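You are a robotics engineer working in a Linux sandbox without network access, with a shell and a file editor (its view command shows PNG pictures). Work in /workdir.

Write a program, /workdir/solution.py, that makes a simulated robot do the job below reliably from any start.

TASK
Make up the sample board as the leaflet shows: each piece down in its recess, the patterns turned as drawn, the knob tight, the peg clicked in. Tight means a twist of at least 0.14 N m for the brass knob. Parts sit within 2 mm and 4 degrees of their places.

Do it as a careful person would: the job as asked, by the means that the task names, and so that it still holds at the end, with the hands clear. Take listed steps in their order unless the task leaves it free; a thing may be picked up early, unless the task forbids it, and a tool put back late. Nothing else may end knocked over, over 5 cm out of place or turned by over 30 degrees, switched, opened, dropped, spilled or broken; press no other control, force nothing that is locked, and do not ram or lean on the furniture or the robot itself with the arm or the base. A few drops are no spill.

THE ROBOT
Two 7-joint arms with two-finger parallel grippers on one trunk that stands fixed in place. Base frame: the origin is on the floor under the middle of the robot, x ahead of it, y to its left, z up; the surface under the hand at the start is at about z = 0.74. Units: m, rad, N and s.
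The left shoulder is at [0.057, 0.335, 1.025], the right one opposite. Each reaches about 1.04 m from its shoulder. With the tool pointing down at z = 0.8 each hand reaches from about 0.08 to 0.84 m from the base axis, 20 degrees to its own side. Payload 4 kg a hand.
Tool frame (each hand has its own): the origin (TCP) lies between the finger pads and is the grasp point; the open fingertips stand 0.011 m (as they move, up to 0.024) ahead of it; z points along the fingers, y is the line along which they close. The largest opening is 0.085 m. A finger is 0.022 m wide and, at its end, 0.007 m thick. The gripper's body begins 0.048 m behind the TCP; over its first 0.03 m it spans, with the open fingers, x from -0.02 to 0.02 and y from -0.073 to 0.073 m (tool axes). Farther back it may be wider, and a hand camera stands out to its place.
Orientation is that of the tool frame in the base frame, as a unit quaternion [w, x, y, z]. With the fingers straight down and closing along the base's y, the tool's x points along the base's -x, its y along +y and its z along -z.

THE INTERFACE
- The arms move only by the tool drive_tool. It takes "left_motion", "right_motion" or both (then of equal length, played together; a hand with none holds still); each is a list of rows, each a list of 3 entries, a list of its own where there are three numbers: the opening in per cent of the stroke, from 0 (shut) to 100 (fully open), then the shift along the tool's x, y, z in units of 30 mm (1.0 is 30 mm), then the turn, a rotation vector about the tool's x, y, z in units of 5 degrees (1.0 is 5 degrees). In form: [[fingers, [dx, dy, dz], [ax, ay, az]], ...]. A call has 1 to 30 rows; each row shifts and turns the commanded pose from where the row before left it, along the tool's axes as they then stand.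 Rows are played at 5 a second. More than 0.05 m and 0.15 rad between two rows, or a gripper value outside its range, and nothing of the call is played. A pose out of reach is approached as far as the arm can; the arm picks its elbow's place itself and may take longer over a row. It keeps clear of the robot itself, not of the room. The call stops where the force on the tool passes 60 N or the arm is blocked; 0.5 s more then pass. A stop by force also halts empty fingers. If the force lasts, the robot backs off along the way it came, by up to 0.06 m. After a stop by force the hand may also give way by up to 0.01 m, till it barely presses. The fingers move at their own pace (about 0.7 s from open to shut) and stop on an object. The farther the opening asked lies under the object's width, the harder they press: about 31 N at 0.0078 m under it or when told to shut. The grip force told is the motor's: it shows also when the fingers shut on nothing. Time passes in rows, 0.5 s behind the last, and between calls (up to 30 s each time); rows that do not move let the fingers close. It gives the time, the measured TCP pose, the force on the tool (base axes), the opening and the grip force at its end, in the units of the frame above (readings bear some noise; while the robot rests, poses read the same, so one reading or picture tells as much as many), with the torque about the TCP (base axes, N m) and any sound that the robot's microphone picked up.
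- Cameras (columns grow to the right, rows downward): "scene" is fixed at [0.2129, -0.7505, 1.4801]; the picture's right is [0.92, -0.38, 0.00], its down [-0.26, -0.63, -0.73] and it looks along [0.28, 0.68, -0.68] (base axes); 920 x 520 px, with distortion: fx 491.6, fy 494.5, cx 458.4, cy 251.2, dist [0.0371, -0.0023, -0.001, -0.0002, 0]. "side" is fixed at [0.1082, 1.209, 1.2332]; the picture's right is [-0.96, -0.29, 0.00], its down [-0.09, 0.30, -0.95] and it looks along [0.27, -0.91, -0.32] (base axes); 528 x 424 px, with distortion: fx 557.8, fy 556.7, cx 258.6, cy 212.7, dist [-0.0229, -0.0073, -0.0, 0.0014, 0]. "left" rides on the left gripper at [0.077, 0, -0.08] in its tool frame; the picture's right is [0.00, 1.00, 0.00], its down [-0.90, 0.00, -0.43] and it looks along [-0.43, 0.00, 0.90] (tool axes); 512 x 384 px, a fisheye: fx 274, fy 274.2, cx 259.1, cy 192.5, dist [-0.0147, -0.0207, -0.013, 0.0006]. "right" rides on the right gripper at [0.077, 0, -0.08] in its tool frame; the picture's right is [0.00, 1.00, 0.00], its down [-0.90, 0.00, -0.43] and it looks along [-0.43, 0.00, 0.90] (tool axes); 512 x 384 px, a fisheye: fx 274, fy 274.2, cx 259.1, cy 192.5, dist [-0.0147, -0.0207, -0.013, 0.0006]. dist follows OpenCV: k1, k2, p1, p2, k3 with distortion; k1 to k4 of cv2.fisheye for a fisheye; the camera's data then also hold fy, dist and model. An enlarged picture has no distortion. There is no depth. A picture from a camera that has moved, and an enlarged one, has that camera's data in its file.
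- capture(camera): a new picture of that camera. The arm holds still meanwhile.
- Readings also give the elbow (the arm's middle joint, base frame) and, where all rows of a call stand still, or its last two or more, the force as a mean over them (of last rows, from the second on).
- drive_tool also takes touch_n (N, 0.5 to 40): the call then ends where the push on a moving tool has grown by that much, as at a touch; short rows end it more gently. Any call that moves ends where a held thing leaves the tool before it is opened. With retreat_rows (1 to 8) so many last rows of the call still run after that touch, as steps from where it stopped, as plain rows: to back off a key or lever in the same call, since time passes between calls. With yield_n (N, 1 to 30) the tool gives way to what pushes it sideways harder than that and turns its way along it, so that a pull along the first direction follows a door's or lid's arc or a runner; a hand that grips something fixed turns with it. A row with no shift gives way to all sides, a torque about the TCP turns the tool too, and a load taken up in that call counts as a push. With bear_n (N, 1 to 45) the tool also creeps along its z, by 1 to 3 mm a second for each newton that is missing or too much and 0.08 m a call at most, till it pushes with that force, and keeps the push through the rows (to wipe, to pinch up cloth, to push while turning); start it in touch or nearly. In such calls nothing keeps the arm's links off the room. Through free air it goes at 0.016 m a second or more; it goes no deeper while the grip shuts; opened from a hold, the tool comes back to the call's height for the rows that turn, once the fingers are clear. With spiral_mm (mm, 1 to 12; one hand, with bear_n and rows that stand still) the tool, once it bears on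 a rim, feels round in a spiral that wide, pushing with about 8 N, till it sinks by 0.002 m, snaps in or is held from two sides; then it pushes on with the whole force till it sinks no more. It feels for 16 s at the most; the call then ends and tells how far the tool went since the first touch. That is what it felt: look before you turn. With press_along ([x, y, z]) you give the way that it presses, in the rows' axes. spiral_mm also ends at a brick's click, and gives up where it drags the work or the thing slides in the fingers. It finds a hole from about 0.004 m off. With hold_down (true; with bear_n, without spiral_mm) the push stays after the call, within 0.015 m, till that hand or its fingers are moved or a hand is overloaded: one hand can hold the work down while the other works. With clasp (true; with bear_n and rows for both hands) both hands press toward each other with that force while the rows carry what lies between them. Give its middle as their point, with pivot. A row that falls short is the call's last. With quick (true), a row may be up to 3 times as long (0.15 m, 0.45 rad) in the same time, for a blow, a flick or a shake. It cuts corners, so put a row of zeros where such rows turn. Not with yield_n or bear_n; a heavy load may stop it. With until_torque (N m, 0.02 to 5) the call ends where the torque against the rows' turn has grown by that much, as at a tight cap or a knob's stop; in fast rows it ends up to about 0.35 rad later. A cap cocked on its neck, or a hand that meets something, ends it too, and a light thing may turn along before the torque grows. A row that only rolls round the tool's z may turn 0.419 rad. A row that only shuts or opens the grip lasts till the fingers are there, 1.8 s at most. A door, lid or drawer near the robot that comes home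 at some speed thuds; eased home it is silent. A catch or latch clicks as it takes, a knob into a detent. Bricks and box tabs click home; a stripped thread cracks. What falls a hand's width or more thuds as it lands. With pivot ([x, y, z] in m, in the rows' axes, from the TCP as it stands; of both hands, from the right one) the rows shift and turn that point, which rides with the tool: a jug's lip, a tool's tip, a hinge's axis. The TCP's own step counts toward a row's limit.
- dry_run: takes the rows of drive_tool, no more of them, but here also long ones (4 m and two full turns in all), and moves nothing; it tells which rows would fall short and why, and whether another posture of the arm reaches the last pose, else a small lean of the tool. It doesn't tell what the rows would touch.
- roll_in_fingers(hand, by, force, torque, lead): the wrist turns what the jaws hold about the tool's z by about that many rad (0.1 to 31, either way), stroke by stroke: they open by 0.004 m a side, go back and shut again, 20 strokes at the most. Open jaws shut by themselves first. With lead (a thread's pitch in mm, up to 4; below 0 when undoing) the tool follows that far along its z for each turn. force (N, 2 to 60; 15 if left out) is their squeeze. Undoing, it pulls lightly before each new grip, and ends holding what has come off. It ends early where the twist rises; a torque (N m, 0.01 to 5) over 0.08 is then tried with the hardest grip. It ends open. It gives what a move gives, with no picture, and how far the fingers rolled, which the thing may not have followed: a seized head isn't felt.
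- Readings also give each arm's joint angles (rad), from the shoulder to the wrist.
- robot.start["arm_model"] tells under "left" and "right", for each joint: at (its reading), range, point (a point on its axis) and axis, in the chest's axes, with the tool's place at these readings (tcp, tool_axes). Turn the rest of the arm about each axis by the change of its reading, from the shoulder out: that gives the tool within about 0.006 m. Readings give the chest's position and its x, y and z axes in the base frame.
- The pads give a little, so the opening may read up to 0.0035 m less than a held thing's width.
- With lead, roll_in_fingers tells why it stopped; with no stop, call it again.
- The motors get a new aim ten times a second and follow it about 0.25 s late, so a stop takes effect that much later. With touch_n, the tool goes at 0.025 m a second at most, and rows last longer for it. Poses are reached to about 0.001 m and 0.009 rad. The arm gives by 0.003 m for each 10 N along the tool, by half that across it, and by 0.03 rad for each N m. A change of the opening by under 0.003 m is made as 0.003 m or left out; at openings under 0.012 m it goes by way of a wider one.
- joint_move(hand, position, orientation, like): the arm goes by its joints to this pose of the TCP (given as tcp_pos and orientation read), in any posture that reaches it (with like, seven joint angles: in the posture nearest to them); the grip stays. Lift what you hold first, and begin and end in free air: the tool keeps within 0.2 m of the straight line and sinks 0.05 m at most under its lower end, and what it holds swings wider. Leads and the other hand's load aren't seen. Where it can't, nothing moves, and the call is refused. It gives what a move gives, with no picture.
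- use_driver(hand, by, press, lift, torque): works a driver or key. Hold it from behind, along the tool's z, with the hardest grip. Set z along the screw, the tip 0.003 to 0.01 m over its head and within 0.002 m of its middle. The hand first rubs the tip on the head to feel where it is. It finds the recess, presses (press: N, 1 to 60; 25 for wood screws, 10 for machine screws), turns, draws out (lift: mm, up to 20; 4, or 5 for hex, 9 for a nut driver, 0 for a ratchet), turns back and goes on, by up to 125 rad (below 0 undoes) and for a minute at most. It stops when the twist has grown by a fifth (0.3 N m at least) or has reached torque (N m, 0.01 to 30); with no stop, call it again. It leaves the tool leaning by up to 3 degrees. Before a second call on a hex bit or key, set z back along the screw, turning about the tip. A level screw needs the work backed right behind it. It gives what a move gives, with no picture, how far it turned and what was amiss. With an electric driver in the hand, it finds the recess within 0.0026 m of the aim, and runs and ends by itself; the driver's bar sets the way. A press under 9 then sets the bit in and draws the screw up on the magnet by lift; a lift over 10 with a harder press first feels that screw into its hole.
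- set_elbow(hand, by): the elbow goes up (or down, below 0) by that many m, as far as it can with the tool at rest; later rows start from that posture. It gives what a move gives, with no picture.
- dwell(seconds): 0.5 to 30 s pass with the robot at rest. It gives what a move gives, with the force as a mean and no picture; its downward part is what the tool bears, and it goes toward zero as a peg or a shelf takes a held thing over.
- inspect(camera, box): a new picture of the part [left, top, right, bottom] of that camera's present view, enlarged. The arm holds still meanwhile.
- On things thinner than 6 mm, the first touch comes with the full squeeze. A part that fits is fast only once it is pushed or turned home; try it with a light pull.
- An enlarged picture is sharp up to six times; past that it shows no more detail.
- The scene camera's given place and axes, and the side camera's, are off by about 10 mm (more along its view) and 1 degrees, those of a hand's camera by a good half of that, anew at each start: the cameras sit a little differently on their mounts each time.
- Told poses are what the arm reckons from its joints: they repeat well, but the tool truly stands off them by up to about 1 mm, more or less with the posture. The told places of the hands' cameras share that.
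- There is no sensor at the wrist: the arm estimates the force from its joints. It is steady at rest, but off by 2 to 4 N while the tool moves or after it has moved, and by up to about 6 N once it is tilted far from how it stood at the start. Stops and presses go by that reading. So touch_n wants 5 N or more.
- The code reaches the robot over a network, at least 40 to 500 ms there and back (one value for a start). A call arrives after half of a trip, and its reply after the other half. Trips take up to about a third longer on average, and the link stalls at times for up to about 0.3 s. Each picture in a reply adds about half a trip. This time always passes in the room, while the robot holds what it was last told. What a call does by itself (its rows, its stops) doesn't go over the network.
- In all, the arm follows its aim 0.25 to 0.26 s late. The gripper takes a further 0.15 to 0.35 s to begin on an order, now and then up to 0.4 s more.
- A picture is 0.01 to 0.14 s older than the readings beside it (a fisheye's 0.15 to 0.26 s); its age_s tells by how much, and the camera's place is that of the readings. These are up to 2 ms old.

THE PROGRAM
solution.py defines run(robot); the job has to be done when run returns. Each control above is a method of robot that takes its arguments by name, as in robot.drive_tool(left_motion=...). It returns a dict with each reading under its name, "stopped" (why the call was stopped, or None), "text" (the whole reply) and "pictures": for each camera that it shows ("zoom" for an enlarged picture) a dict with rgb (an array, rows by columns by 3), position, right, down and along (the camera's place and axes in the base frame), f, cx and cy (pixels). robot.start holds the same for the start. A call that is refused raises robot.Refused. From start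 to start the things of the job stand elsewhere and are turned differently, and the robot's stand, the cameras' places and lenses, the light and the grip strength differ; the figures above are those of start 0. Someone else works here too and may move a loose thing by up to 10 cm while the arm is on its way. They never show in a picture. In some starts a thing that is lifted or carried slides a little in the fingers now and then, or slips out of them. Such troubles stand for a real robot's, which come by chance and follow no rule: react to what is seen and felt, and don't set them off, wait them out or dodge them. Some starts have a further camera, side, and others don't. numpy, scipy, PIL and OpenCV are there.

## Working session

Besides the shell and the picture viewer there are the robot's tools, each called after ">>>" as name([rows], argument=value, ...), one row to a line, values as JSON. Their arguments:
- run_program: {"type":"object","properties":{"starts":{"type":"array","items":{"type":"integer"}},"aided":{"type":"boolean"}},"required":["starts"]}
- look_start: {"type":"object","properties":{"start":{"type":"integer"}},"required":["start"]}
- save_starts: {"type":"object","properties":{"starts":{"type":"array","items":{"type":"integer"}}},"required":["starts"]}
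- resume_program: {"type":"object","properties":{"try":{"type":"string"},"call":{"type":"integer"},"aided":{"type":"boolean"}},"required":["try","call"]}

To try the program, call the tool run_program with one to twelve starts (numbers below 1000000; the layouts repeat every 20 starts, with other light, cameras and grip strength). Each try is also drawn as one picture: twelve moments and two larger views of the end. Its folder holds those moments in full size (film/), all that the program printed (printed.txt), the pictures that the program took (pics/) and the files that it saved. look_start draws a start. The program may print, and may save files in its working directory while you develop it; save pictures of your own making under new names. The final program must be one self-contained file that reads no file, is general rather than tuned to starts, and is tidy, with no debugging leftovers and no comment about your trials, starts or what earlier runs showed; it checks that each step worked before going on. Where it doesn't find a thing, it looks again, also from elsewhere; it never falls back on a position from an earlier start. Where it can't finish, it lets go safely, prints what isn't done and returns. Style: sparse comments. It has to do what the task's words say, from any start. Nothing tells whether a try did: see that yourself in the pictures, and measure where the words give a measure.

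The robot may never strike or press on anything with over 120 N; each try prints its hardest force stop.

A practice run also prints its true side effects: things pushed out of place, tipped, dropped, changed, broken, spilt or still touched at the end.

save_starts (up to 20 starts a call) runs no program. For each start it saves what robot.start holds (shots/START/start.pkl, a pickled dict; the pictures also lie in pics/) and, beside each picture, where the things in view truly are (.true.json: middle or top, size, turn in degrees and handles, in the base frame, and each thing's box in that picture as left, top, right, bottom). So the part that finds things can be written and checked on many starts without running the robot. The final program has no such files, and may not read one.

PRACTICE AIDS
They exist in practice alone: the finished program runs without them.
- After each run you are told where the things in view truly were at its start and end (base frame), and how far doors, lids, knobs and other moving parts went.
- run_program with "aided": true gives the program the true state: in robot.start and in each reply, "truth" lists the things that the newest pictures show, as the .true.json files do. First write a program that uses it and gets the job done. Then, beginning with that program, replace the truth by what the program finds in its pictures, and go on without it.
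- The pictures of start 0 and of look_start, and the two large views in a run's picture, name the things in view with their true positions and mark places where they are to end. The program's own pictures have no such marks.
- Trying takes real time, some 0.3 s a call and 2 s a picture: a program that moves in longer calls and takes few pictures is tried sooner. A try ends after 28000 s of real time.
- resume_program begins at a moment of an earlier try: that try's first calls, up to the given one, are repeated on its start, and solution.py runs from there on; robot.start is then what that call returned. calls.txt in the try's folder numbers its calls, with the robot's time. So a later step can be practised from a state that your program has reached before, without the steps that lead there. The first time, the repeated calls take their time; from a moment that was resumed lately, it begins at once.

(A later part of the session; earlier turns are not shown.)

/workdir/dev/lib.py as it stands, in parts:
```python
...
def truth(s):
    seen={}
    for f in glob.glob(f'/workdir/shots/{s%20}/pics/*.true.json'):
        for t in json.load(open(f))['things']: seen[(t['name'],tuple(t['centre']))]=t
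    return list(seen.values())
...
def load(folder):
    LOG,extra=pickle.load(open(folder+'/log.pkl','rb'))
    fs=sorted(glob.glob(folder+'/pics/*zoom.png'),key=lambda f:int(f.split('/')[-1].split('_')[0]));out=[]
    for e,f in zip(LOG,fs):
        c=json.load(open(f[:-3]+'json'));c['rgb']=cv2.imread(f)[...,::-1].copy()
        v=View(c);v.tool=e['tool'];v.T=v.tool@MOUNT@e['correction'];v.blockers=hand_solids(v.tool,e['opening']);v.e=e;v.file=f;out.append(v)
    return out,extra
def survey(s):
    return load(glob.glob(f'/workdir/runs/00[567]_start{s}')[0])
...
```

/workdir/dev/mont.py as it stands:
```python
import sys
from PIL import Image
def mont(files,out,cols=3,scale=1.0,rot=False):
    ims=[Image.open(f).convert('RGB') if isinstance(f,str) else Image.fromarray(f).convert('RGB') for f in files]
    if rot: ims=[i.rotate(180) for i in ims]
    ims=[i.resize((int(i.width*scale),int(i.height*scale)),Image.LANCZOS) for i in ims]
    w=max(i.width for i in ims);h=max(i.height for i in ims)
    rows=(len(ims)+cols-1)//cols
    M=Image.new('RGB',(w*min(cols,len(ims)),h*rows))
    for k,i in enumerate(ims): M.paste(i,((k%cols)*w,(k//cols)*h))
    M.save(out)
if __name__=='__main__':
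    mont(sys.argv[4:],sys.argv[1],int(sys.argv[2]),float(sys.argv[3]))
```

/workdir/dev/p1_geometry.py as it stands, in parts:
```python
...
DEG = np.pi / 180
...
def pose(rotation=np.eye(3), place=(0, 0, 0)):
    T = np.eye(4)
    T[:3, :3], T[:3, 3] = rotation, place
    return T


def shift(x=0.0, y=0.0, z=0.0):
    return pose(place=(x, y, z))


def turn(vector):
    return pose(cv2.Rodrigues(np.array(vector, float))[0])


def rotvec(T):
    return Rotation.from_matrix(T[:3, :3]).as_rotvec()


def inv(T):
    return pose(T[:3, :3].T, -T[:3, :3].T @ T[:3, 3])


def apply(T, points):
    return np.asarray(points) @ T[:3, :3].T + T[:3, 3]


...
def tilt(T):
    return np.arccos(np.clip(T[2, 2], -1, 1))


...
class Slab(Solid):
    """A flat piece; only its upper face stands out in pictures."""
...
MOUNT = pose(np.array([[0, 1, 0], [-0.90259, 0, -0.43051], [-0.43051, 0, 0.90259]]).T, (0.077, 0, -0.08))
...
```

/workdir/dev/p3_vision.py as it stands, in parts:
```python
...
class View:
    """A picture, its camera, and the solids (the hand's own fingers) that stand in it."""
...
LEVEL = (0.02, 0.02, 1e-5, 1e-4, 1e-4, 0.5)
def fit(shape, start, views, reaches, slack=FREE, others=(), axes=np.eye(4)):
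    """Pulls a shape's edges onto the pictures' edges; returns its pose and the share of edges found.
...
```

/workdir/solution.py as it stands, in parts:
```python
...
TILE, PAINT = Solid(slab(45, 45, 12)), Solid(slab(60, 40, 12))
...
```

```bash
cd /workdir/dev && export OMP_NUM_THREADS=1 OPENBLAS_NUM_THREADS=1 && cat > t12.py <<'E'
from lib import *
for s in (0,8,11):
    V,B=survey(s)
    for t in truth(s):
        if 'tile' not in t['name']: continue
        h='left' if t['centre'][1]>B['left'][1,3] else 'right'
        vs=[v for v in V if v.e['tag']=='survey' and v.e['hand']==h]
        T0=shift(*t['centre'])@turn(t['yaw_deg']*DEG*Z) if 'yaw_deg' in t else print(t)
        T,sup=fit(TILE,T0,vs,(6,4,3,2,1.5,1.5,1.5))
        per=[]
        for v in vs:
            Tv,sv=fit(TILE,T,[v],(3,2,1.5),LEVEL);per+=list((Tv-T)[:2,3]*1000)
        print(s,h[0],t['centre'],t['size'][2],(T-T0)[:3,3]*1000,round(tilt(T)/DEG),round(sup,2),np.round(per,1))
E
python3 t12.py 2>&1 | head -40
```

```text
{'name': 'white tile', 'centre': [0.327, 0.384, 0.753], 'size': [0.045, 0.045, 0.012], 'yaw': -4.0, 'tilt': 18, 'foot_top_z': [0.74, 0.766], 'box': [342, 7, 386, 46]}
Traceback (most recent call last):
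  File "/workdir/dev/t12.py", line 9, in <module>
    T,sup=fit(TILE,T0,vs,(6,4,3,2,1.5,1.5,1.5))
          ~~~^^^^^^^^^^^^^^^^^^^^^^^^^^^^^^^^^^
  File "/workdir/dev/p3_vision.py", line 145, in fit
    J, offset, strength = map(np.concatenate, zip(*[match_edges(shape, T, v, reach, others) for v in views]))
                                                    ~~~~~~~~~~~^^^^^^^^^^^^^^^^^^^^^^^^^^^^
  File "/workdir/dev/p3_vision.py", line 95, in match_edges
    points, tangents = shape.edges(apply(inv(T), view.eye))
                                         ~~~^^^
  File "/workdir/dev/p1_geometry.py", line 36, in inv
    return pose(T[:3, :3].T, -T[:3, :3].T @ T[:3, 3])
                ~^^^^^^^^
TypeError: 'NoneType' object is not subscriptable
```

```bash
cd /workdir/dev && export OMP_NUM_THREADS=1 OPENBLAS_NUM_THREADS=1 && sed -i "s/yaw_deg/yaw/g; s/t\['size'\]\[2\]/t.get('tilt',0)/" t12.py; python3 t12.py 2>&1 | head -40
```

```text
0 l [0.327, 0.384, 0.753] 18 [ 0.14  2.27 -6.54] 5 0.43 [ 0.   0.   0.4  0.6 -2.3 -0.1 -0.2 -2.3 -0.5 -0.   0.3  2.1]
0 r [0.368, -0.323, 0.755] 0 [-3.65 -0.19 -1.62] 2 0.73 [ 0.1 -1.7  1.  -0.2 -0.3 -0.1 -0.4  0.3  0.1  1.1  0.   0. ]
0 l [0.534, 0.296, 0.755] 0 [ 2.17  1.73 -2.95] 6 0.45 [ 0.7  1.5  0.2 -0.2 -1.5 -0.9  0.1  0.4 -1.6 -1.1 -0.3  0.2]
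0 r [0.435, -0.34, 0.755] 0 [-3.78  0.31 -1.4 ] 1 0.62 [ 0.9 -1.8  1.5 -0.2 -0.2 -0.2 -0.1  0.3  0.7  0.9  2.7  0.9]
0 l [0.451, 0.305, 0.755] 0 [ 0.47  2.59 -4.01] 3 0.48 [ 1.4  2.4  0.5  0.5 -1.2 -0.4 -0.4  0.9 -1.3 -0.7  0.1  0.1]
0 r [0.429, -0.453, 0.755] 0 [-2.51  0.16 -2.71] 2 0.64 [ 0.   0.   0.7 -1.3 -0.7 -0.8 -0.2  0.  -0.2  0.5  1.4  0.4]
0 l [0.393, 0.426, 0.755] 0 [ 0.38  4.31 -3.9 ] 4 0.52 [ 0.   0.   0.9  2.  -0.5  0.3  0.1  0.1 -0.6 -1.1  0.1 -0. ]
0 r [0.502, -0.327, 0.755] 0 [-2.21  0.71 -2.21] 5 0.57 [ 0.1 -2.5  0.6 -0.3 -0.1 -0.3 -0.2 -0.1 -0.1  0.8  1.5  0.9]
0 l [0.341, 0.252, 0.755] 0 [-2.08  1.84 -1.4 ] 5 0.62 [ 0.   0.   2.2  1.4 -0.1  0.3  0.1 -0.3  0.3  1.1  0.   0. ]
0 r [0.339, -0.403, 0.755] 0 [-3.44 -0.05 -0.58] 1 0.69 [ 0.   0.   1.1 -0.6 -0.2 -0.1 -0.2  0.1  0.5  0.8  2.5  0.6]
0 l [0.424, 0.213, 0.755] 0 [-1.11  2.08 -1.06] 0 0.57 [ 0.1  1.6  1.5  0.1 -1.1 -0.3  0.1  0.2 -0.1 -0.   0.   0. ]
0 r [0.584, -0.201, 0.755] 0 [-2.75  0.9   1.63] 5 0.56 [-0.1 -2.1 -0.2  0.1 -0.3 -0.6  0.   0.  -0.2 -0.1  1.   0.1]
8 l [0.318, 0.388, 0.755] 0 [-1.68 -0.22 -1.9 ] 2 0.71 [ 0.   0.  -0.2 -0.2 -1.5 -1.2  0.3  0.3  0.3 -0.  -0.1  0.3]
8 r [0.271, -0.359, 0.755] 0 [-2.77 -0.67 -3.53] 2 0.8 [ 0.   0.  -0.1  0.3  0.  -0.1  3.   0.4 -0.1  0.1  0.   0. ]
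8 l [0.291, 0.453, 0.752] 12 [-1.28 -0.4  -2.48] 6 0.61 [ 0.   0.   0.   0.  -2.4  0.9 -0.2  0.1  0.3 -0.3  1.  -0.2]
8 r [0.289, -0.457, 0.755] 0 [-1.98  0.58 -2.09] 11 0.56 [ 0.   0.  -1.7  0.2 -0.3 -1.1  0.2  0.3 -0.4 -0.5  0.8  1. ]
8 l [0.393, 0.303, 0.755] 0 [-1.41 -0.44 -1.11] 5 0.67 [-0.4  0.1 -0.1 -0.2 -1.5  0.2  0.   0.   0.6 -0.3  0.7  0.1]
8 r [0.364, -0.262, 0.755] 0 [-1.04  1.12 -3.37] 2 0.62 [ 0.9 -1.   0.2  0.5  0.  -0.3  2.6  0.1 -0.7  1.3  0.   0. ]
8 l [0.292, 0.182, 0.755] 0 [-1.06 -0.23 -1.31] 1 0.58 [ 0.   0.  -0.7 -1.3 -1.4  1.9 -0.2 -0.   0.   0.   0.   0. ]
8 r [0.387, -0.431, 0.755] 0 [-0.78  0.31 -1.76] 1 0.62 [ 0.1 -1.2 -0.3  0.3 -1.6 -0.1  2.  -0.3  0.4  0.3 -0.4  0.1]
8 l [0.318, 0.303, 0.755] 0 [-1.49 -0.64 -0.67] 6 0.66 [-0.6 -0.1 -0.1  0.1 -1.7 -0.  -0.1  0.2  0.7 -0.2  0.   0. ]
8 r [0.298, -0.28, 0.755] 0 [-2.    1.05 -1.89] 2 0.67 [ 1.8 -0.8  0.5  0.4 -0.3 -0.1  2.6 -0.6 -0.  -0.2  0.   0. ]
8 l [0.393, 0.218, 0.755] 0 [-1.29 -1.01 -1.63] 1 0.68 [-0.3 -0.3 -0.  -0.3 -1.1  3.   0.1  0.8  0.8  0.1  0.   0. ]
8 r [0.383, -0.346, 0.755] 0 [-0.91  0.31 -2.81] 2 0.66 [ 0.2 -1.1 -0.3  0.1 -0.9 -0.4  1.9 -0.1 -0.3  0.5  0.1  0.1]
11 l [0.425, 0.397, 0.752] 17 [-1.84 -0.28 -4.75] 2 0.64 [ 0.   0.   0.1  0.6 -1.3 -0.2  0.1  0.1  0.5  0.8 -0.1 -0.5]
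11 r [0.441, -0.409, 0.755] 0 [-2.45 -1.92 -2.38] 2 0.6 [ 0.2  0.1  0.   0.2  0.4 -0.3  2.  -1.1  0.2  1.7  0.3  1.5]
11 l [0.472, 0.128, 0.755] 0 [-3.95  0.07  1.77] 6 0.6 [ 3.1 -0.3 -0.5 -0.2 -0.3 -0.2  1.   0.9  2.6  1.1  0.   0. ]
11 r [0.47, -0.267, 0.755] 0 [-2.52 -0.45 -2.21] 1 0.69 [ 0.   0.2 -0.   0.1  0.3 -0.8  1.8 -2.   2.8  0.1  0.   0. ]
11 l [0.469, 0.232, 0.755] 0 [-2.59  0.24 -2.51] 2 0.57 [ 0.2  0.8 -1.3  0.1 -0.5 -0.2  0.2 -0.5  1.9  0.3  0.   0. ]
11 r [0.542, -0.291, 0.755] 0 [-1.72 -0.23 -2.24] 0 0.65 [ 0.1  0.1 -0.3 -0.  -0.1 -0.9  1.3 -2.1  2.6 -0.   0.   0. ]
11 l [0.552, 0.324, 0.755] 0 [-1.36 -0.41 -2.88] 4 0.6 [-0.1  1.3 -0.6 -0.1 -1.3  0.6  0.  -0.2  1.1  0.8  0.3 -0.4]
11 r [0.427, -0.522, 0.753] 14 [-1.6  -2.93 -6.89] 4 0.46 [ 0.   0.  -1.8  0.9 -1.1  0.9  0.3 -0.5  0.2  0.1 -1.1  1.2]
11 l [0.651, 0.272, 0.755] 0 [-0.91 -0.57 -3.44] 1 0.56 [-0.4  1.9 -1.7 -0.5 -1.6  0.4 -0.  -0.1  1.2  0.9  0.3 -0.5]
11 r [0.682, -0.256, 0.755] 0 [-1.59 -0.4  -0.06] 1 0.74 [ 0.  -0.1 -1.6 -0.1  0.4  0.   0.   0.   0.   0.   0.1  0. ]
11 l [0.563, 0.236, 0.755] 0 [-1.68 -0.72 -2.25] 1 0.57 [ 0.2  1.6 -1.7  0.2 -1.3  0.6  0.1  0.2  1.1  1.2  0.7 -0.3]
11 r [0.619, -0.522, 0.752] 13 [-2.86 -0.55 -2.83] 8 0.47 [ 0.1 -0.5 -0.4  0.6 -0.7  0.5  0.6 -0.4 -1.2 -0.   0.8  0.2]
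```

```bash
cd /workdir/dev && export OMP_NUM_THREADS=1 OPENBLAS_NUM_THREADS=1 && cat > t13.py <<'E'
from lib import *
class Many:
    lit_outside=False
    def __init__(s,items):
        e=[sh.edges(None) for sh,T in items]
        s.p=np.vstack([apply(T,a) for (a,b),(sh,T) in zip(e,items)]);s.t=np.vstack([b@T[:3,:3].T for (a,b),(sh,T) in zip(e,items)])
    def edges(s,eye): return s.p,s.t
for s in (0,8,11):
    V,B=survey(s)
    M=Many([(Slab(*np.array(t['size'][:2])*1000),shift(*t['centre'])@turn(t['yaw']*DEG*Z)) for t in truth(s) if ('tile' in t['name'] or 'paint' in t['name']) and not t.get('tilt')])
    for v in V:
        c=json.load(open(v.file[:-3]+'json'))
        line=f"{s} {v.e['hand'][0]} {v.e['tag']:7} {apply(inv(v.tool),c['position'])*1000} age {c.get('age_s')} f {c['f']:.0f} c {v.centre}"
        if v.e['tag']=='survey':
            C=shift(*v.tool[:2,3],.761);p0=M.p;M.p=apply(inv(C),p0)
            T,sup=fit(M,C,[v],(6,4,3,2,1.5),(.02,.02,.02,1e-5,1e-5,.02));M.p=p0
            line+=f" {(T-C)[:3,3]*1000} {rotvec(T)[2]*1000:.1f} {sup:.2f}"
        print(line)
E
python3 t13.py; cat /workdir/runs/005_start0/pics/*zoom.json | head -c 700
```

```text
0 l cal     [ 77.   0. -80.] age 0.225 f 449 c [257.3 317. ]
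0 l cal     [ 77.   0. -80.] age 0.23 f 449 c [257.3 317. ]
0 l cal     [ 77.   0. -80.] age 0.229 f 449 c [257.3 317. ]
0 l cal     [ 77.   0. -80.] age 0.229 f 449 c [257.3 317. ]
0 l survey  [ 77.   0. -80.] age 0.229 f 346 c [242.2 368.4] [ 2.18  2.37 -0.16] -8.5 0.91
0 l survey  [ 77.   0. -80.] age 0.225 f 346 c [242.2 368.4] [0.32 1.5  0.9 ] -6.9 0.85
0 l survey  [ 77.   0. -80.] age 0.213 f 346 c [242.2 368.4] [-2.3   1.69 -0.87] -5.1 0.85
0 l survey  [ 77.  -0. -80.] age 0.228 f 346 c [242.2 368.4] [ 0.18 -0.74  0.15] -5.0 0.89
0 l survey  [ 77.   0. -80.] age 0.228 f 346 c [242.2 368.4] [-0.04  1.53 -0.07] -6.7 0.92
0 l survey  [ 77.  -0. -80.] age 0.215 f 346 c [242.2 368.4] [ 2.15  2.1  -0.51] -6.6 0.96
0 r cal     [ 77.  -0. -80.] age 0.206 f 449 c [257.3 317. ]
0 r cal     [ 77.   0. -80.] age 0.207 f 449 c [257.3 317. ]
0 r cal     [ 77.  -0. -80.] age 0.223 f 449 c [257.3 317. ]
0 r cal     [ 77.   0. -80.] age 0.213 f 449 c [257.3 317. ]
0 r survey  [ 77.  -0. -80.] age 0.215 f 367 c [261.1 361.6] [-2.58 -0.92 -0.01] 1.3 0.95
0 r survey  [ 77.   0. -80.] age 0.205 f 367 c [261.1 361.6] [-2.93  0.78 -0.32] 5.7 0.93
0 r survey  [ 77.   0. -80.] age 0.202 f 367 c [261.1 361.6] [-4.36 -0.14 -1.56] 4.4 0.88
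0 r survey  [ 77.   0. -80.] age 0.221 f 367 c [261.1 361.6] [-3.46  0.22 -1.35] 4.8 0.95
0 r survey  [ 77.   0. -80.] age 0.208 f 367 c [261.1 361.6] [-2.64  1.47  0.09] 4.7 0.95
0 r survey  [ 77.   0. -80.] age 0.218 f 367 c [261.1 361.6] [-0.36  2.2  -0.39] 6.4 0.96
0 r leaflet [ 77.   0. -80.] age 0.196 f 260 c [259.9 307.8]
0 r leaflet [ 77.   0. -80.] age 0.209 f 260 c [259.9 307.8]
8 l cal     [ 76.07   0.86 -80.09] age 0.208 f 449 c [257.3 317. ]
8 l cal     [ 75.79  -1.15 -80.01] age 0.221 f 449 c [257.3 317. ]
8 l cal     [ 77.03  -1.21 -79.51] age 0.211 f 449 c [257.3 317. ]
8 l cal     [ 77.8    0.51 -79.92] age 0.22 f 449 c [257.3 317. ]
8 l survey  [ 76.16   0.71 -80.11] age 0.228 f 336 c [259.9 360.9] [-1.15 -0.46  0.64] 4.9 0.87
8 l survey  [ 76.07   0.75 -80.17] age 0.211 f 336 c [259.9 360.9] [-1.46 -1.32  0.22] 1.0 0.85
8 l survey  [ 76.94   0.23 -79.99] age 0.2 f 336 c [259.9 360.9] [-2.96  1.93 -0.58] 2.8 0.83
8 l survey  [ 76.48   0.44 -80.16] age 0.23 f 336 c [259.9 360.9] [-1.55 -0.03 -0.97] 0.7 0.93
8 l survey  [ 76.07   0.05 -80.12] age 0.213 f 336 c [259.9 360.9] [-1.04 -0.03  0.32] 2.3 0.95
8 l survey  [ 76.03   0.25 -80.46] age 0.223 f 336 c [259.9 360.9] [-0.94  0.78 -0.02] 4.2 0.95
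8 r cal     [ 76.25   0.68 -79.78] age 0.223 f 449 c [257.3 317. ]
8 r cal     [ 78.05   0.43 -79.35] age 0.215 f 449 c [257.3 317. ]
8 r cal     [ 77.46  -1.47 -79.81] age 0.222 f 449 c [257.3 317. ]
8 r cal     [ 76.68  -0.39 -79.81] age 0.241 f 449 c [257.3 317. ]
8 r survey  [ 76.87   1.21 -79.02] age 0.229 f 342 c [264.9 366.1] [ 0.35 -0.73 -0.76] -4.4 0.89
8 r survey  [ 76.17   0.42 -79.01] age 0.242 f 342 c [264.9 366.1] [-1.18  1.56  0.28] -0.1 0.89
8 r survey  [ 76.5    1.07 -79.49] age 0.238 f 342 c [264.9 366.1] [-2.59  0.98 -0.19] -1.9 0.87
8 r survey  [ 77.22   1.05 -79.72] age 0.228 f 342 c [264.9 366.1] [ 0.72 -0.05 -0.09] 1.5 0.88
8 r survey  [ 76.94   0.87 -79.05] age 0.21 f 342 c [264.9 366.1] [-0.56  1.07  0.9 ] 6.3 0.88
8 r survey  [ 76.41   0.74 -79.62] age 0.237 f 342 c [264.9 366.1] [ 2.45  0.45 -1.07] -1.1 0.89
8 r leaflet [ 76.48   0.31 -78.8 ] age 0.22 f 244 c [111.6 311.6]
8 r leaflet [ 76.28   1.33 -79.22] age 0.226 f 287 c [313.  300.9]
11 l cal     [ 77.69  -0.83 -80.31] age 0.188 f 449 c [257.3 317. ]
11 l cal     [ 76.8    0.63 -79.87] age 0.186 f 449 c [257.3 317. ]
11 l cal     [ 75.9    0.56 -79.92] age 0.193 f 449 c [257.3 317. ]
11 l cal     [ 76.34  -0.69 -80.05] age 0.198 f 449 c [257.3 317. ]
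11 l survey  [ 77.66  -0.05 -80.26] age 0.194 f 331 c [248.5 358.1] [-1.28  1.05 -0.48] 3.6 0.92
11 l survey  [ 77.46   0.14 -79.56] age 0.213 f 331 c [248.5 358.1] [-4.1  -0.84 -0.87] -7.1 0.90
11 l survey  [ 77.24  -0.32 -80.07] age 0.186 f 331 c [248.5 358.1] [-3.35 -0.27 -1.7 ] 0.4 0.87
11 l survey  [ 77.69  -0.14 -80.21] age 0.207 f 331 c [248.5 358.1] [-2.27 -0.43 -1.5 ] 1.2 0.90
11 l survey  [ 77.65   0.06 -80.38] age 0.211 f 331 c [248.5 358.1] [-0.67  0.71 -1.25] 0.3 0.93
11 l survey  [ 77.31  -0.25 -79.97] age 0.2 f 331 c [248.5 358.1] [-0.93 -0.68 -1.16] 0.5 0.94
11 r cal     [ 77.5   -0.79 -79.38] age 0.229 f 449 c [257.3 317. ]
11 r cal     [ 76.03  -0.32 -79.91] age 0.224 f 449 c [257.3 317. ]
11 r cal     [ 76.19   0.59 -79.81] age 0.208 f 449 c [257.3 317. ]
11 r cal     [ 77.5    0.94 -79.86] age 0.223 f 449 c [257.3 317. ]
11 r survey  [ 76.88  -0.5  -79.71] age 0.223 f 353 c [262.3 363.7] [-1.36 -0.43 -0.2 ] -0.1 0.93
11 r survey  [ 76.99  -0.45 -79.61] age 0.23 f 353 c [262.3 363.7] [-2.32 -0.46 -0.57] 1.3 0.91
11 r survey  [ 77.    -0.64 -79.51] age 0.199 f 353 c [262.3 363.7] [-2.37 -1.37 -1.21] -0.3 0.89
11 r survey  [ 77.3   -0.41 -79.17] age 0.202 f 353 c [262.3 363.7] [-0.58 -2.86 -1.39] 0.8 0.95
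11 r survey  [ 77.08  -0.35 -79.06] age 0.228 f 353 c [262.3 363.7] [ 1.48 -0.99 -0.8 ] 3.4 0.94
11 r survey  [ 76.88  -0.77 -79.24] age 0.199 f 353 c [262.3 363.7] [-1.39 -0.18 -0.37] -0.3 0.96
11 r leaflet [ 77.32  -0.91 -80.13] age 0.223 f 255 c [113.  299.5]
11 r leaflet [ 78.15  -0.09 -80.12] age 0.225 f 299 c [310.  294.4]
{"position": [0.3332, -0.0384, 0.9709], "right": [0.0361, 0.9994, -0.0028], "down": [0.9036, -0.0315, 0.4273], "along": [0.4269, -0.0179, -0.9041], "f": 449.2, "cx": 257.3, "cy": 317.0, "age_s": 0.225}{"position": [0.5382, -0.0069, 0.9697], "right": [-0.9659, -0.2587, 0.0007], "down": [-0.2331, 0.8715, 0.4314], "along": [-0.1122, 0.4166, -0.9022], "f": 449.2, "cx": 257.3, "cy": 317.0, "age_s": 0.23}{"position": [0.484, 0.0781, 0.9695], "right": [0.135, -0.9909, -0.0011], "down": [-0.8954, -0.1224, 0.4281], "along": [-0.4243, -0.0567, -0.9037], "f": 449.2, "cx": 257.3, "cy": 317.0, "age_s": 0.229}{"position": [0.5108, 0.0341, 0.9686], "right": [0.9949, 0.1014, -0.0024], "down": [0.0928, -0.90
```

```bash
cd /workdir/dev && export OMP_NUM_THREADS=1 OPENBLAS_NUM_THREADS=1 && cat > t14.py <<'E'
from lib import *
for s in (8,11,14):
    V,B=survey(s)
    for h in ('left','right'):
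        print(s,h,' '.join(str(np.round((json.load(open(v.file[:-3]+'json'))['position']-(v.tool@MOUNT)[:3,3])*1000,1)) for v in V if v.e['hand']==h))
E
python3 t14.py; python3 - <<'E'
import pickle,numpy as np
from scipy.spatial.transform import Rotation
for s in (0,1,2,8,11,14):
    d=pickle.load(open(f'/workdir/shots/{s}/start.pkl','rb'))
    for h in ('left','right'):
        w,x,y,z=d[h+'_orientation'];R=Rotation.from_quat([x,y,z,w]).as_matrix()
        print(s,h,np.round((d['pictures'][h]['position']-(d[h+'_tcp_pos']+R@[.077,0,-.08]))*1000,1),d['chest position'])
E
```

```text
8 left [1.  0.7 0.1] [0.9 1.4 0. ] [-0.   1.2 -0.5] [ 0.5  0.8 -0.1] [0.6 0.9 0.1] [0.7 1.  0.2] [ 0.   0.2 -0. ] [0.1 0.7 0.2] [0.7 0.6 0.1] [0.6 0.8 0.5]
8 right [ 0.7  0.7 -0.2] [ 0.7  0.9 -0.7] [ 0.6  1.4 -0.2] [ 0.4  0.3 -0.2] [ 0.6  1.1 -1. ] [ 0.9  0.1 -1. ] [ 0.7  0.9 -0.5] [ 0.7  0.8 -0.3] [ 0.7  0.6 -1. ] [ 0.9  0.2 -0.4] [ 1.2  0.3 -0.5] [ 1.1  1.3 -0.1]
11 left [-0.7 -0.8  0.3] [-0.7  0.  -0.1] [-1.  -0.7 -0.1] [-0.6 -0.7  0. ] [-0.6 -0.2  0.3] [-0.5  0.  -0.4] [-0.2 -0.4  0.1] [-0.5 -0.5  0.2] [-0.6 -0.3  0.4] [-0.1 -0.4 -0. ]
11 right [-0.6 -0.7 -0.6] [-0.7 -0.7 -0.1] [-1.  -0.3 -0.2] [-1.  -0.2 -0.1] [-0.1 -0.5 -0.3] [-0.2 -0.4 -0.4] [-0.3 -0.6 -0.5] [-0.5 -0.  -0.8] [-0.3 -0.2 -0.9] [-0.4 -0.6 -0.8] [-0.3 -0.9 -0.1] [-0.9 -0.1 -0.7]
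14 left [1.2 1.8 0.6] [ 0.6 -0.   0.6] [ 0.4  0.6 -0.8] [0.4 0.2 0.6] [1.1 1.  0.4] [0.6 0.6 0.3] [1.1 0.2 0.4] [ 0.8 -0.2  0.2] [0.2 0.6 0.1] [1.  0.7 0.4]
14 right [ 0.8  0.6 -0.3] [ 0.6  1.  -0.5] [ 1.2  0.8 -0.5] [ 0.8  0.4 -0.7] [ 0.7  1.1 -0.3] [ 1.   0.9 -0.8] [ 1.1  1.  -0.5] [ 1.3  1.2 -0.6] [ 0.9  0.5 -0.4] [ 1.2  0.7 -0.1] [ 0.8  1.6 -0.4] [ 0.9  0.6 -0.2]
0 left [-0.3  0.7  0.4] [-0.0001, 0.0002, 1.0248]
0 right [-0.5  0.8 -0.7] [-0.0001, 0.0002, 1.0248]
1 left [-0.1 -0.6  0.5] [-0.0002, -0.0, 1.0247]
1 right [-0.  -0.6 -0.4] [-0.0002, -0.0, 1.0247]
2 left [-0.  -0.6  0.3] [0.0, 0.0001, 1.0247]
2 right [ 0.1 -0.9 -0.1] [0.0, 0.0001, 1.0247]
8 left [0.8 0.9 0.2] [0.0, 0.0002, 1.0248]
8 right [ 0.7  1.  -0.5] [0.0, 0.0002, 1.0248]
11 left [-0.4 -0.5  0.1] [-0.0, 0.0, 1.0248]
11 right [-0.6 -0.5 -0.1] [-0.0, 0.0, 1.0248]
14 left [1.  0.8 0.3] [-0.0001, -0.0001, 1.0249]
14 right [ 1.   0.9 -0.4] [-0.0001, -0.0001, 1.0249]
```

```bash
cd /workdir/dev && python3 - <<'E'
from lib import *
for s in range(20):
    d=pickle.load(open(f'/workdir/shots/{s}/start.pkl','rb'));o=[]
    for h in ('left','right'):
        w,x,y,z=d[h+'_orientation'];T=pose(Rotation.from_quat([x,y,z,w]).as_matrix(),d[h+'_tcp_pos'])
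        v=View(d['pictures'][h]);C=v.T@inv(MOUNT)
        o+=[np.round((C-T)[:3,3]*1000,1),np.round(rotvec(C@inv(T))*1000,1),v.f]
    print(s,*o)
print(d['arm_model']['left'])
print(d.keys())
E
cat /workdir/runs/004_start0/printed.txt | head -70; cat /workdir/runs/005_start16/printed.txt;  cat /workdir/runs/005_start0/printed.txt
```

```text
0 [-0.3  0.7  0.4] [ 0.5 -0.4  0.2] 274.0 [-0.5  1.  -0.7] [1.7 0.2 0.5] 274.0
1 [-0.3 -0.7  0.3] [-1.   1.6  0.4] 274.0 [-0.  -0.5 -0.4] [0.4 0.1 1.1] 274.0
2 [-0.1 -0.9  0.2] [-1.6  0.1 -1.7] 274.0 [ 0.  -1.2 -0.2] [-1.6  1.1 -1.9] 274.0
3 [-0.5 -0.6  0.1] [-0.1  1.7 -0.1] 274.0 [-0.7 -0.6 -0.4] [-0.7  2.1 -0.1] 274.0
4 [-0.5  0.4 -0.1] [-1.3  0.5  0.1] 274.0 [-0.7  0.6 -0.6] [-0.8  2.3  0.5] 274.0
5 [0.7 0.6 0.3] [-0.1  0.6 -2.2] 274.0 [ 0.9  0.6 -0.5] [-0.6  1.  -0.6] 274.0
6 [ 0.4 -0.7  0.1] [-0.5  1.   0.5] 274.0 [ 0.6 -0.8 -0.6] [ 0.7  0.4 -1.4] 274.0
7 [-0.6  0.1 -0. ] [ 0.8  1.7 -0.6] 274.0 [-1.1  0.4 -0.6] [0.2 0.3 0.6] 274.0
8 [0.7 0.8 0.1] [ 0.2  1.  -1.1] 274.0 [ 0.6  1.  -0.6] [ 0.3  0.7 -0.7] 274.0
9 [1.1 0.5 0.4] [ 2.  -0.4 -0.1] 274.0 [ 1.2  0.5 -0.5] [0.4 0.4 0.9] 274.0
10 [ 0.6 -0.9  0.3] [-0.2  0.6 -0.6] 274.0 [ 0.9 -0.9 -0.6] [-0.4 -0.2  0.9] 274.0
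11 [-0.4 -0.3  0.1] [0.6 0.  1.6] 274.0 [-0.6 -0.4 -0.1] [0.5 0.4 0.8] 274.0
12 [0.4 0.2 0.2] [1.4 1.7 0.1] 274.0 [ 0.9  0.2 -0.2] [1.7 1.1 0.3] 274.0
13 [ 0.1 -0.4 -0.1] [-0.3  0.2 -1.4] 274.0 [ 0.8 -0.7 -0.4] [ 0.3  0.4 -1. ] 274.0
14 [1.  0.9 0.3] [ 0.3 -0.1  1.3] 274.0 [ 1.   1.  -0.4] [-0.7 -0.1  1.4] 274.0
15 [ 0.7 -0.6 -0. ] [ 2.7 -0.6 -3.4] 274.0 [ 1.1 -0.6 -0.6] [ 2.4  0.6 -1.5] 274.0
16 [ 1.1  0.2 -3.8] [-0.1 -0.4  0.8] 274.0 [-0.7  0.2 -0.2] [0.9 0.  0.8] 274.0
17 [0.6 0.8 0.2] [-1.8  0.9  1.7] 274.0 [ 0.9  0.9 -1. ] [-2.3  0.1  1.3] 274.0
18 [-1.  0. -0.] [-0.8  0.6  1.9] 274.0 [-1.2  0.2 -0.8] [-0.4 -0.3  2. ] 274.0
19 [ 0.1  0.  -0.8] [ 0.7 -0.2  0.9] 274.0 [-0.9 -0.4 -0.3] [ 0.5 -0.7  2.6] 274.0
{'at': [-0.06545, 0.28571, -0.66218, 1.44391, 0.17541, 1.47149, 2.54748], 'range': [[-3.05433, 3.05433], [-2.19911, 2.19911], [-3.05433, 3.05433], [0.03491, 2.53073], [-3.05433, 3.05433], [-2.04204, 2.04204], [-3.05433, 3.05433]], 'point': [[0.06, 0.33, -0.1284], [0.0596, 0.3354, 0.0], [0.1184, 0.3456, 0.2018], [0.1742, 0.3442, 0.4048], [0.3426, 0.2228, 0.3852], [0.4298, 0.1637, 0.3747], [0.4297, 0.1636, 0.2073]], 'axis': [[0.0, 0.0, -1.0], [-0.0654, 0.9979, 0.0], [0.2813, 0.0184, 0.9595], [0.537, 0.8256, -0.1733], [0.8245, -0.5571, -0.0992], [0.5599, 0.8286, 0.0003], [0.0001, 0.0003, -1.0]], 'slides': [False, False, False, False, False, False, False], 'tcp': [0.4298, 0.1636, 0.0652], 'tool_axes': [[-1.0, 0.0001, -0.0001], [0.0001, 1.0, 0.0003], [0.0001, 0.0003, -1.0]]}
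dict_keys(['stopped', 'text', 'time_s', 'left_tcp_pos', 'left_orientation', 'left_force', 'left_torque', 'left_opening', 'left_grip_force', 'left_joint angles', 'left_elbow', 'right_tcp_pos', 'right_orientation', 'right_force', 'right_torque', 'right_opening', 'right_grip_force', 'right_joint angles', 'right_elbow', 'chest position', 'chest axes', 'pictures', 'arm_model'])
step 20 1
 -0.9  -0.3  19.3  -1.4   1.4  -2.8 |  -0.6   0.2  -0.3  -2.8  -0.0  -5.7
 -0.6  -0.4  19.8  -1.4  -1.4  -5.7 |  -0.2   0.4  -0.6  -2.8  -0.0  -5.7
 -0.0  -0.2  19.7  -1.4   1.4  -5.7 |  -0.8   0.4  -1.5  -2.8  -0.0  -5.7
 -0.4  -0.4  19.6  -1.4   1.4  -5.7 |  -0.1  -0.1  -0.9  -2.8  -0.0  -5.7
step 20 8
 -0.3  -0.1  19.4  -1.4   1.4  -5.7 |  -0.5   0.1  -0.6  -2.8  -0.0  -5.7
 -0.4   0.3  19.4  -1.4   1.4  -5.7 |  -0.2   0.4  -1.2  -2.8  -0.0  -5.7
 -0.5   0.3  19.2  -1.4   1.4  -5.7 |  -0.1   0.5  -0.2  -2.8  -0.0  -5.7
 -0.3  -0.0  19.4  -1.4   1.4  -5.7 |  -0.3  -0.0  -0.8  -2.8  -0.0  -5.7
step 3 1
 -0.2   0.0   3.1  -1.4   1.4  -5.7 |  -0.1  -0.0  -0.6  -2.8  -0.0  -5.7
 -0.2  -0.1   2.9  -1.4   1.4  -5.7 |  -0.1  -0.0  -0.8  -2.8  -0.0  -5.7
 -0.4  -0.2   3.1  -1.4   1.4  -5.7 |  -0.3  -0.1  -1.4  -2.8  -0.0  -5.7
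 -0.3  -0.2   2.5  -1.4   1.4  -5.7 |  -0.5  -0.1  -1.1  -2.8  -0.0  -5.7
step 0.3 1
 -0.5  -0.2  -0.6  -2.8  -0.0  -5.7 |  -0.5  -0.1  -0.6  -2.8  -0.0  -5.7
 -0.5  -0.1  -0.7  -2.8  -0.0  -5.7 |  -0.5  -0.1  -0.7  -2.8  -0.0  -5.7
 -0.5  -0.1  -0.7  -2.8  -0.0  -5.7 |  -0.5  -0.2  -0.7  -2.8  -0.0  -5.7
 -0.5  -0.2  -0.7  -2.8  -0.0  -5.7 |  -0.5  -0.2  -0.7  -2.8  -0.0  -5.7
lateral 0.3
 -0.5  -0.1  -0.7  -2.8  -0.0  -5.7 |  -0.5  -0.1  -0.7  -2.8  -0.0  -5.7
  0.8   0.3  -0.8  -2.8  -0.0  -5.7 |   0.7   0.3  -0.8  -2.8  -0.0  -5.7
  0.8   0.3  -0.9  -2.8  -0.0  -5.7 |   2.1  -0.3  -0.9  -2.8  -0.0  -5.7
  1.9  -0.3  -0.8  -2.8  -0.0  -5.7 |   1.9  -0.3  -0.8  -2.8  -0.0  -5.7
  1.9  -0.3  -0.8  -2.8  -0.0  -5.7 |   1.9  -0.3  -0.8  -2.8  -0.0  -5.7
  0.8  -0.5  -0.6  -2.8  -0.0  -5.7 |   0.9  -0.5  -0.7  -2.8  -0.0  -5.7
  0.7   0.4  -0.8  -2.8  -0.0  -5.7 |   0.7   0.3  -0.8  -2.8  -0.0  -5.7
 -0.5   0.2  -0.8  -2.8  -0.0  -5.7 |  -0.4   0.2  -0.8  -2.8  -0.0  -5.7
turn 0.25deg
 -0.4   0.2  -0.8  -2.8   0.0   5.7 |  -0.4   0.2  -0.8  -2.8   0.0   2.8
 -0.4   0.2  -0.8  -2.8   0.0  14.1 |  -0.4   0.2  -0.8  -2.8   0.0  12.7
 -0.4   0.2  -0.8  -2.8   0.0  22.6 |  -0.4   0.2  -0.9  -2.8   0.0  19.8
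0.0851
0.0471
0.0173
[ 0.56   -0.1191  0.7826] [-1.3  1.4  1.4] stopped in row 12 (right hand): the force on the tool changed by as much as was asked; the commanded pose now lies on the row's line, as far along as the tool got
[ 0.5602 -0.1191  0.7826] [-1.   1.4  0.8]
[ 0.3798 -0.0289  0.7827] [0.5 1.3 1.8] stopped in row 12 (right hand): the force on the tool changed by as much as was asked; the commanded pose now lies on the row's line, as far along as the tool got
[ 0.3798 -0.029   0.7827] [0.6 1.5 1.3]
[ 0.5499 -0.2802  0.7726] [-0.1  1.5  0.4] stopped in row 17 (right hand): the force on the tool changed by as much as was asked; the commanded pose now lies on the row's line, as far along as the tool got
[ 0.5499 -0.2803  0.7726] [ 0.   1.5 -0.1]
[ 0.6797 -0.2497  0.7639] [-0.2  1.6  1.3] stopped in row 21 (right hand): the force on the tool changed by as much as was asked; the commanded pose now lies on the row's line, as far along as the tool got
[ 0.6799 -0.2497  0.7639] [0.3 1.7 0.7]
cal 0.93 [  5.38   0.29 -18.53]
cal 0.97 [  2.96   7.87 -18.19]
cal 0.97 [ -4.03   7.34 -18.38]
cal 0.97 [ -2.07  -1.69 -18.38]
fix [  4.64   3.82 -18.36  -2.78  -1.98   4.48   0.85   3.28  -0.    -0.25  -0.2   -1.15] 0.87 0.38
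touch 0 False 755.5569067910398 [-0.6  1.1  4.4]
bias [-1.03  0.33 -3.54  0.86 -0.19  0.65] [1.35 1.43 0.12 0.5  0.7  0.2 ] board [614.81  49.33 759.  ] -93.49855724616552
cal 0.95 [-0.6  1.8  7.4]
cal 0.97 [0.01 6.84 7.04]
cal 0.96 [4.27 5.91 7.75]
cal 0.96 [4.21 3.42 7.87]
fix [ 0.5  -2.1   6.96 -0.98 10.01 -4.91  1.52  4.88 -0.    0.94 -0.3  10.33] 1.14 0.39
touch 0 True 759.6259608660707 [-2.3 -0.1  0.7]
bias [-0.95  0.37 -0.37  0.68 -0.11  1.87] [0.02 0.16 0.3  0.45 0.57 0.47] board [615.49  50.93 759.  ] -92.84067012147361
cal 0.95 [-2.77  9.81 -4.44]
cal 0.96 [-14.01   5.51  -3.36]
cal 0.97 [-8.6  -2.82 -3.19]
cal 0.96 [ 0.61 -1.04 -3.55]
fix [-4.47 -3.92 -5.64 -7.92 -9.75  4.25 -6.59  3.07  0.   -0.36 -0.47 -1.46] 1.01 0.45
touch 0 True 759.7287976268254 [ 1.8 -1.   1.3]
touch 0.047 True 759.746079495204 [0.7 0.6 1.2]
touch 0.075 True 759.841147760365 [ 0.4 -0.8  1.2]
bias [-0.37  0.93  0.23  1.84 -0.22  0.28] [0.03 0.27 0.17 1.82 1.14 1.44] board [488.84  -9.45 759.  ] -90.42099838501451
cal 0.94 [  0.43   1.03 -12.25]
cal 0.97 [-11.58  -5.39 -12.76]
cal 0.97 [-16.28   5.07 -12.53]
cal 0.97 [ -6.16  12.24 -13.38]
fix [ -0.    -1.28 -15.18   6.98   6.34  -7.84  -8.4    2.89  -0.    -0.33   0.75   9.65] 0.9 0.27
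touch 0 True 758.3157064893571 [0.7 1.5 2. ]
touch 0.047 True 758.4329883577354 [1.  1.1 0.9]
touch 0.075 True 758.5280566228963 [0.9 0.7 1.4]
bias [-0.48  0.75 -0.68  1.34  0.56 -1.03] [0.23 0.14 0.16 0.87 1.78 0.18] board [487.03  -9.62 759.  ] -89.78400996612146
```

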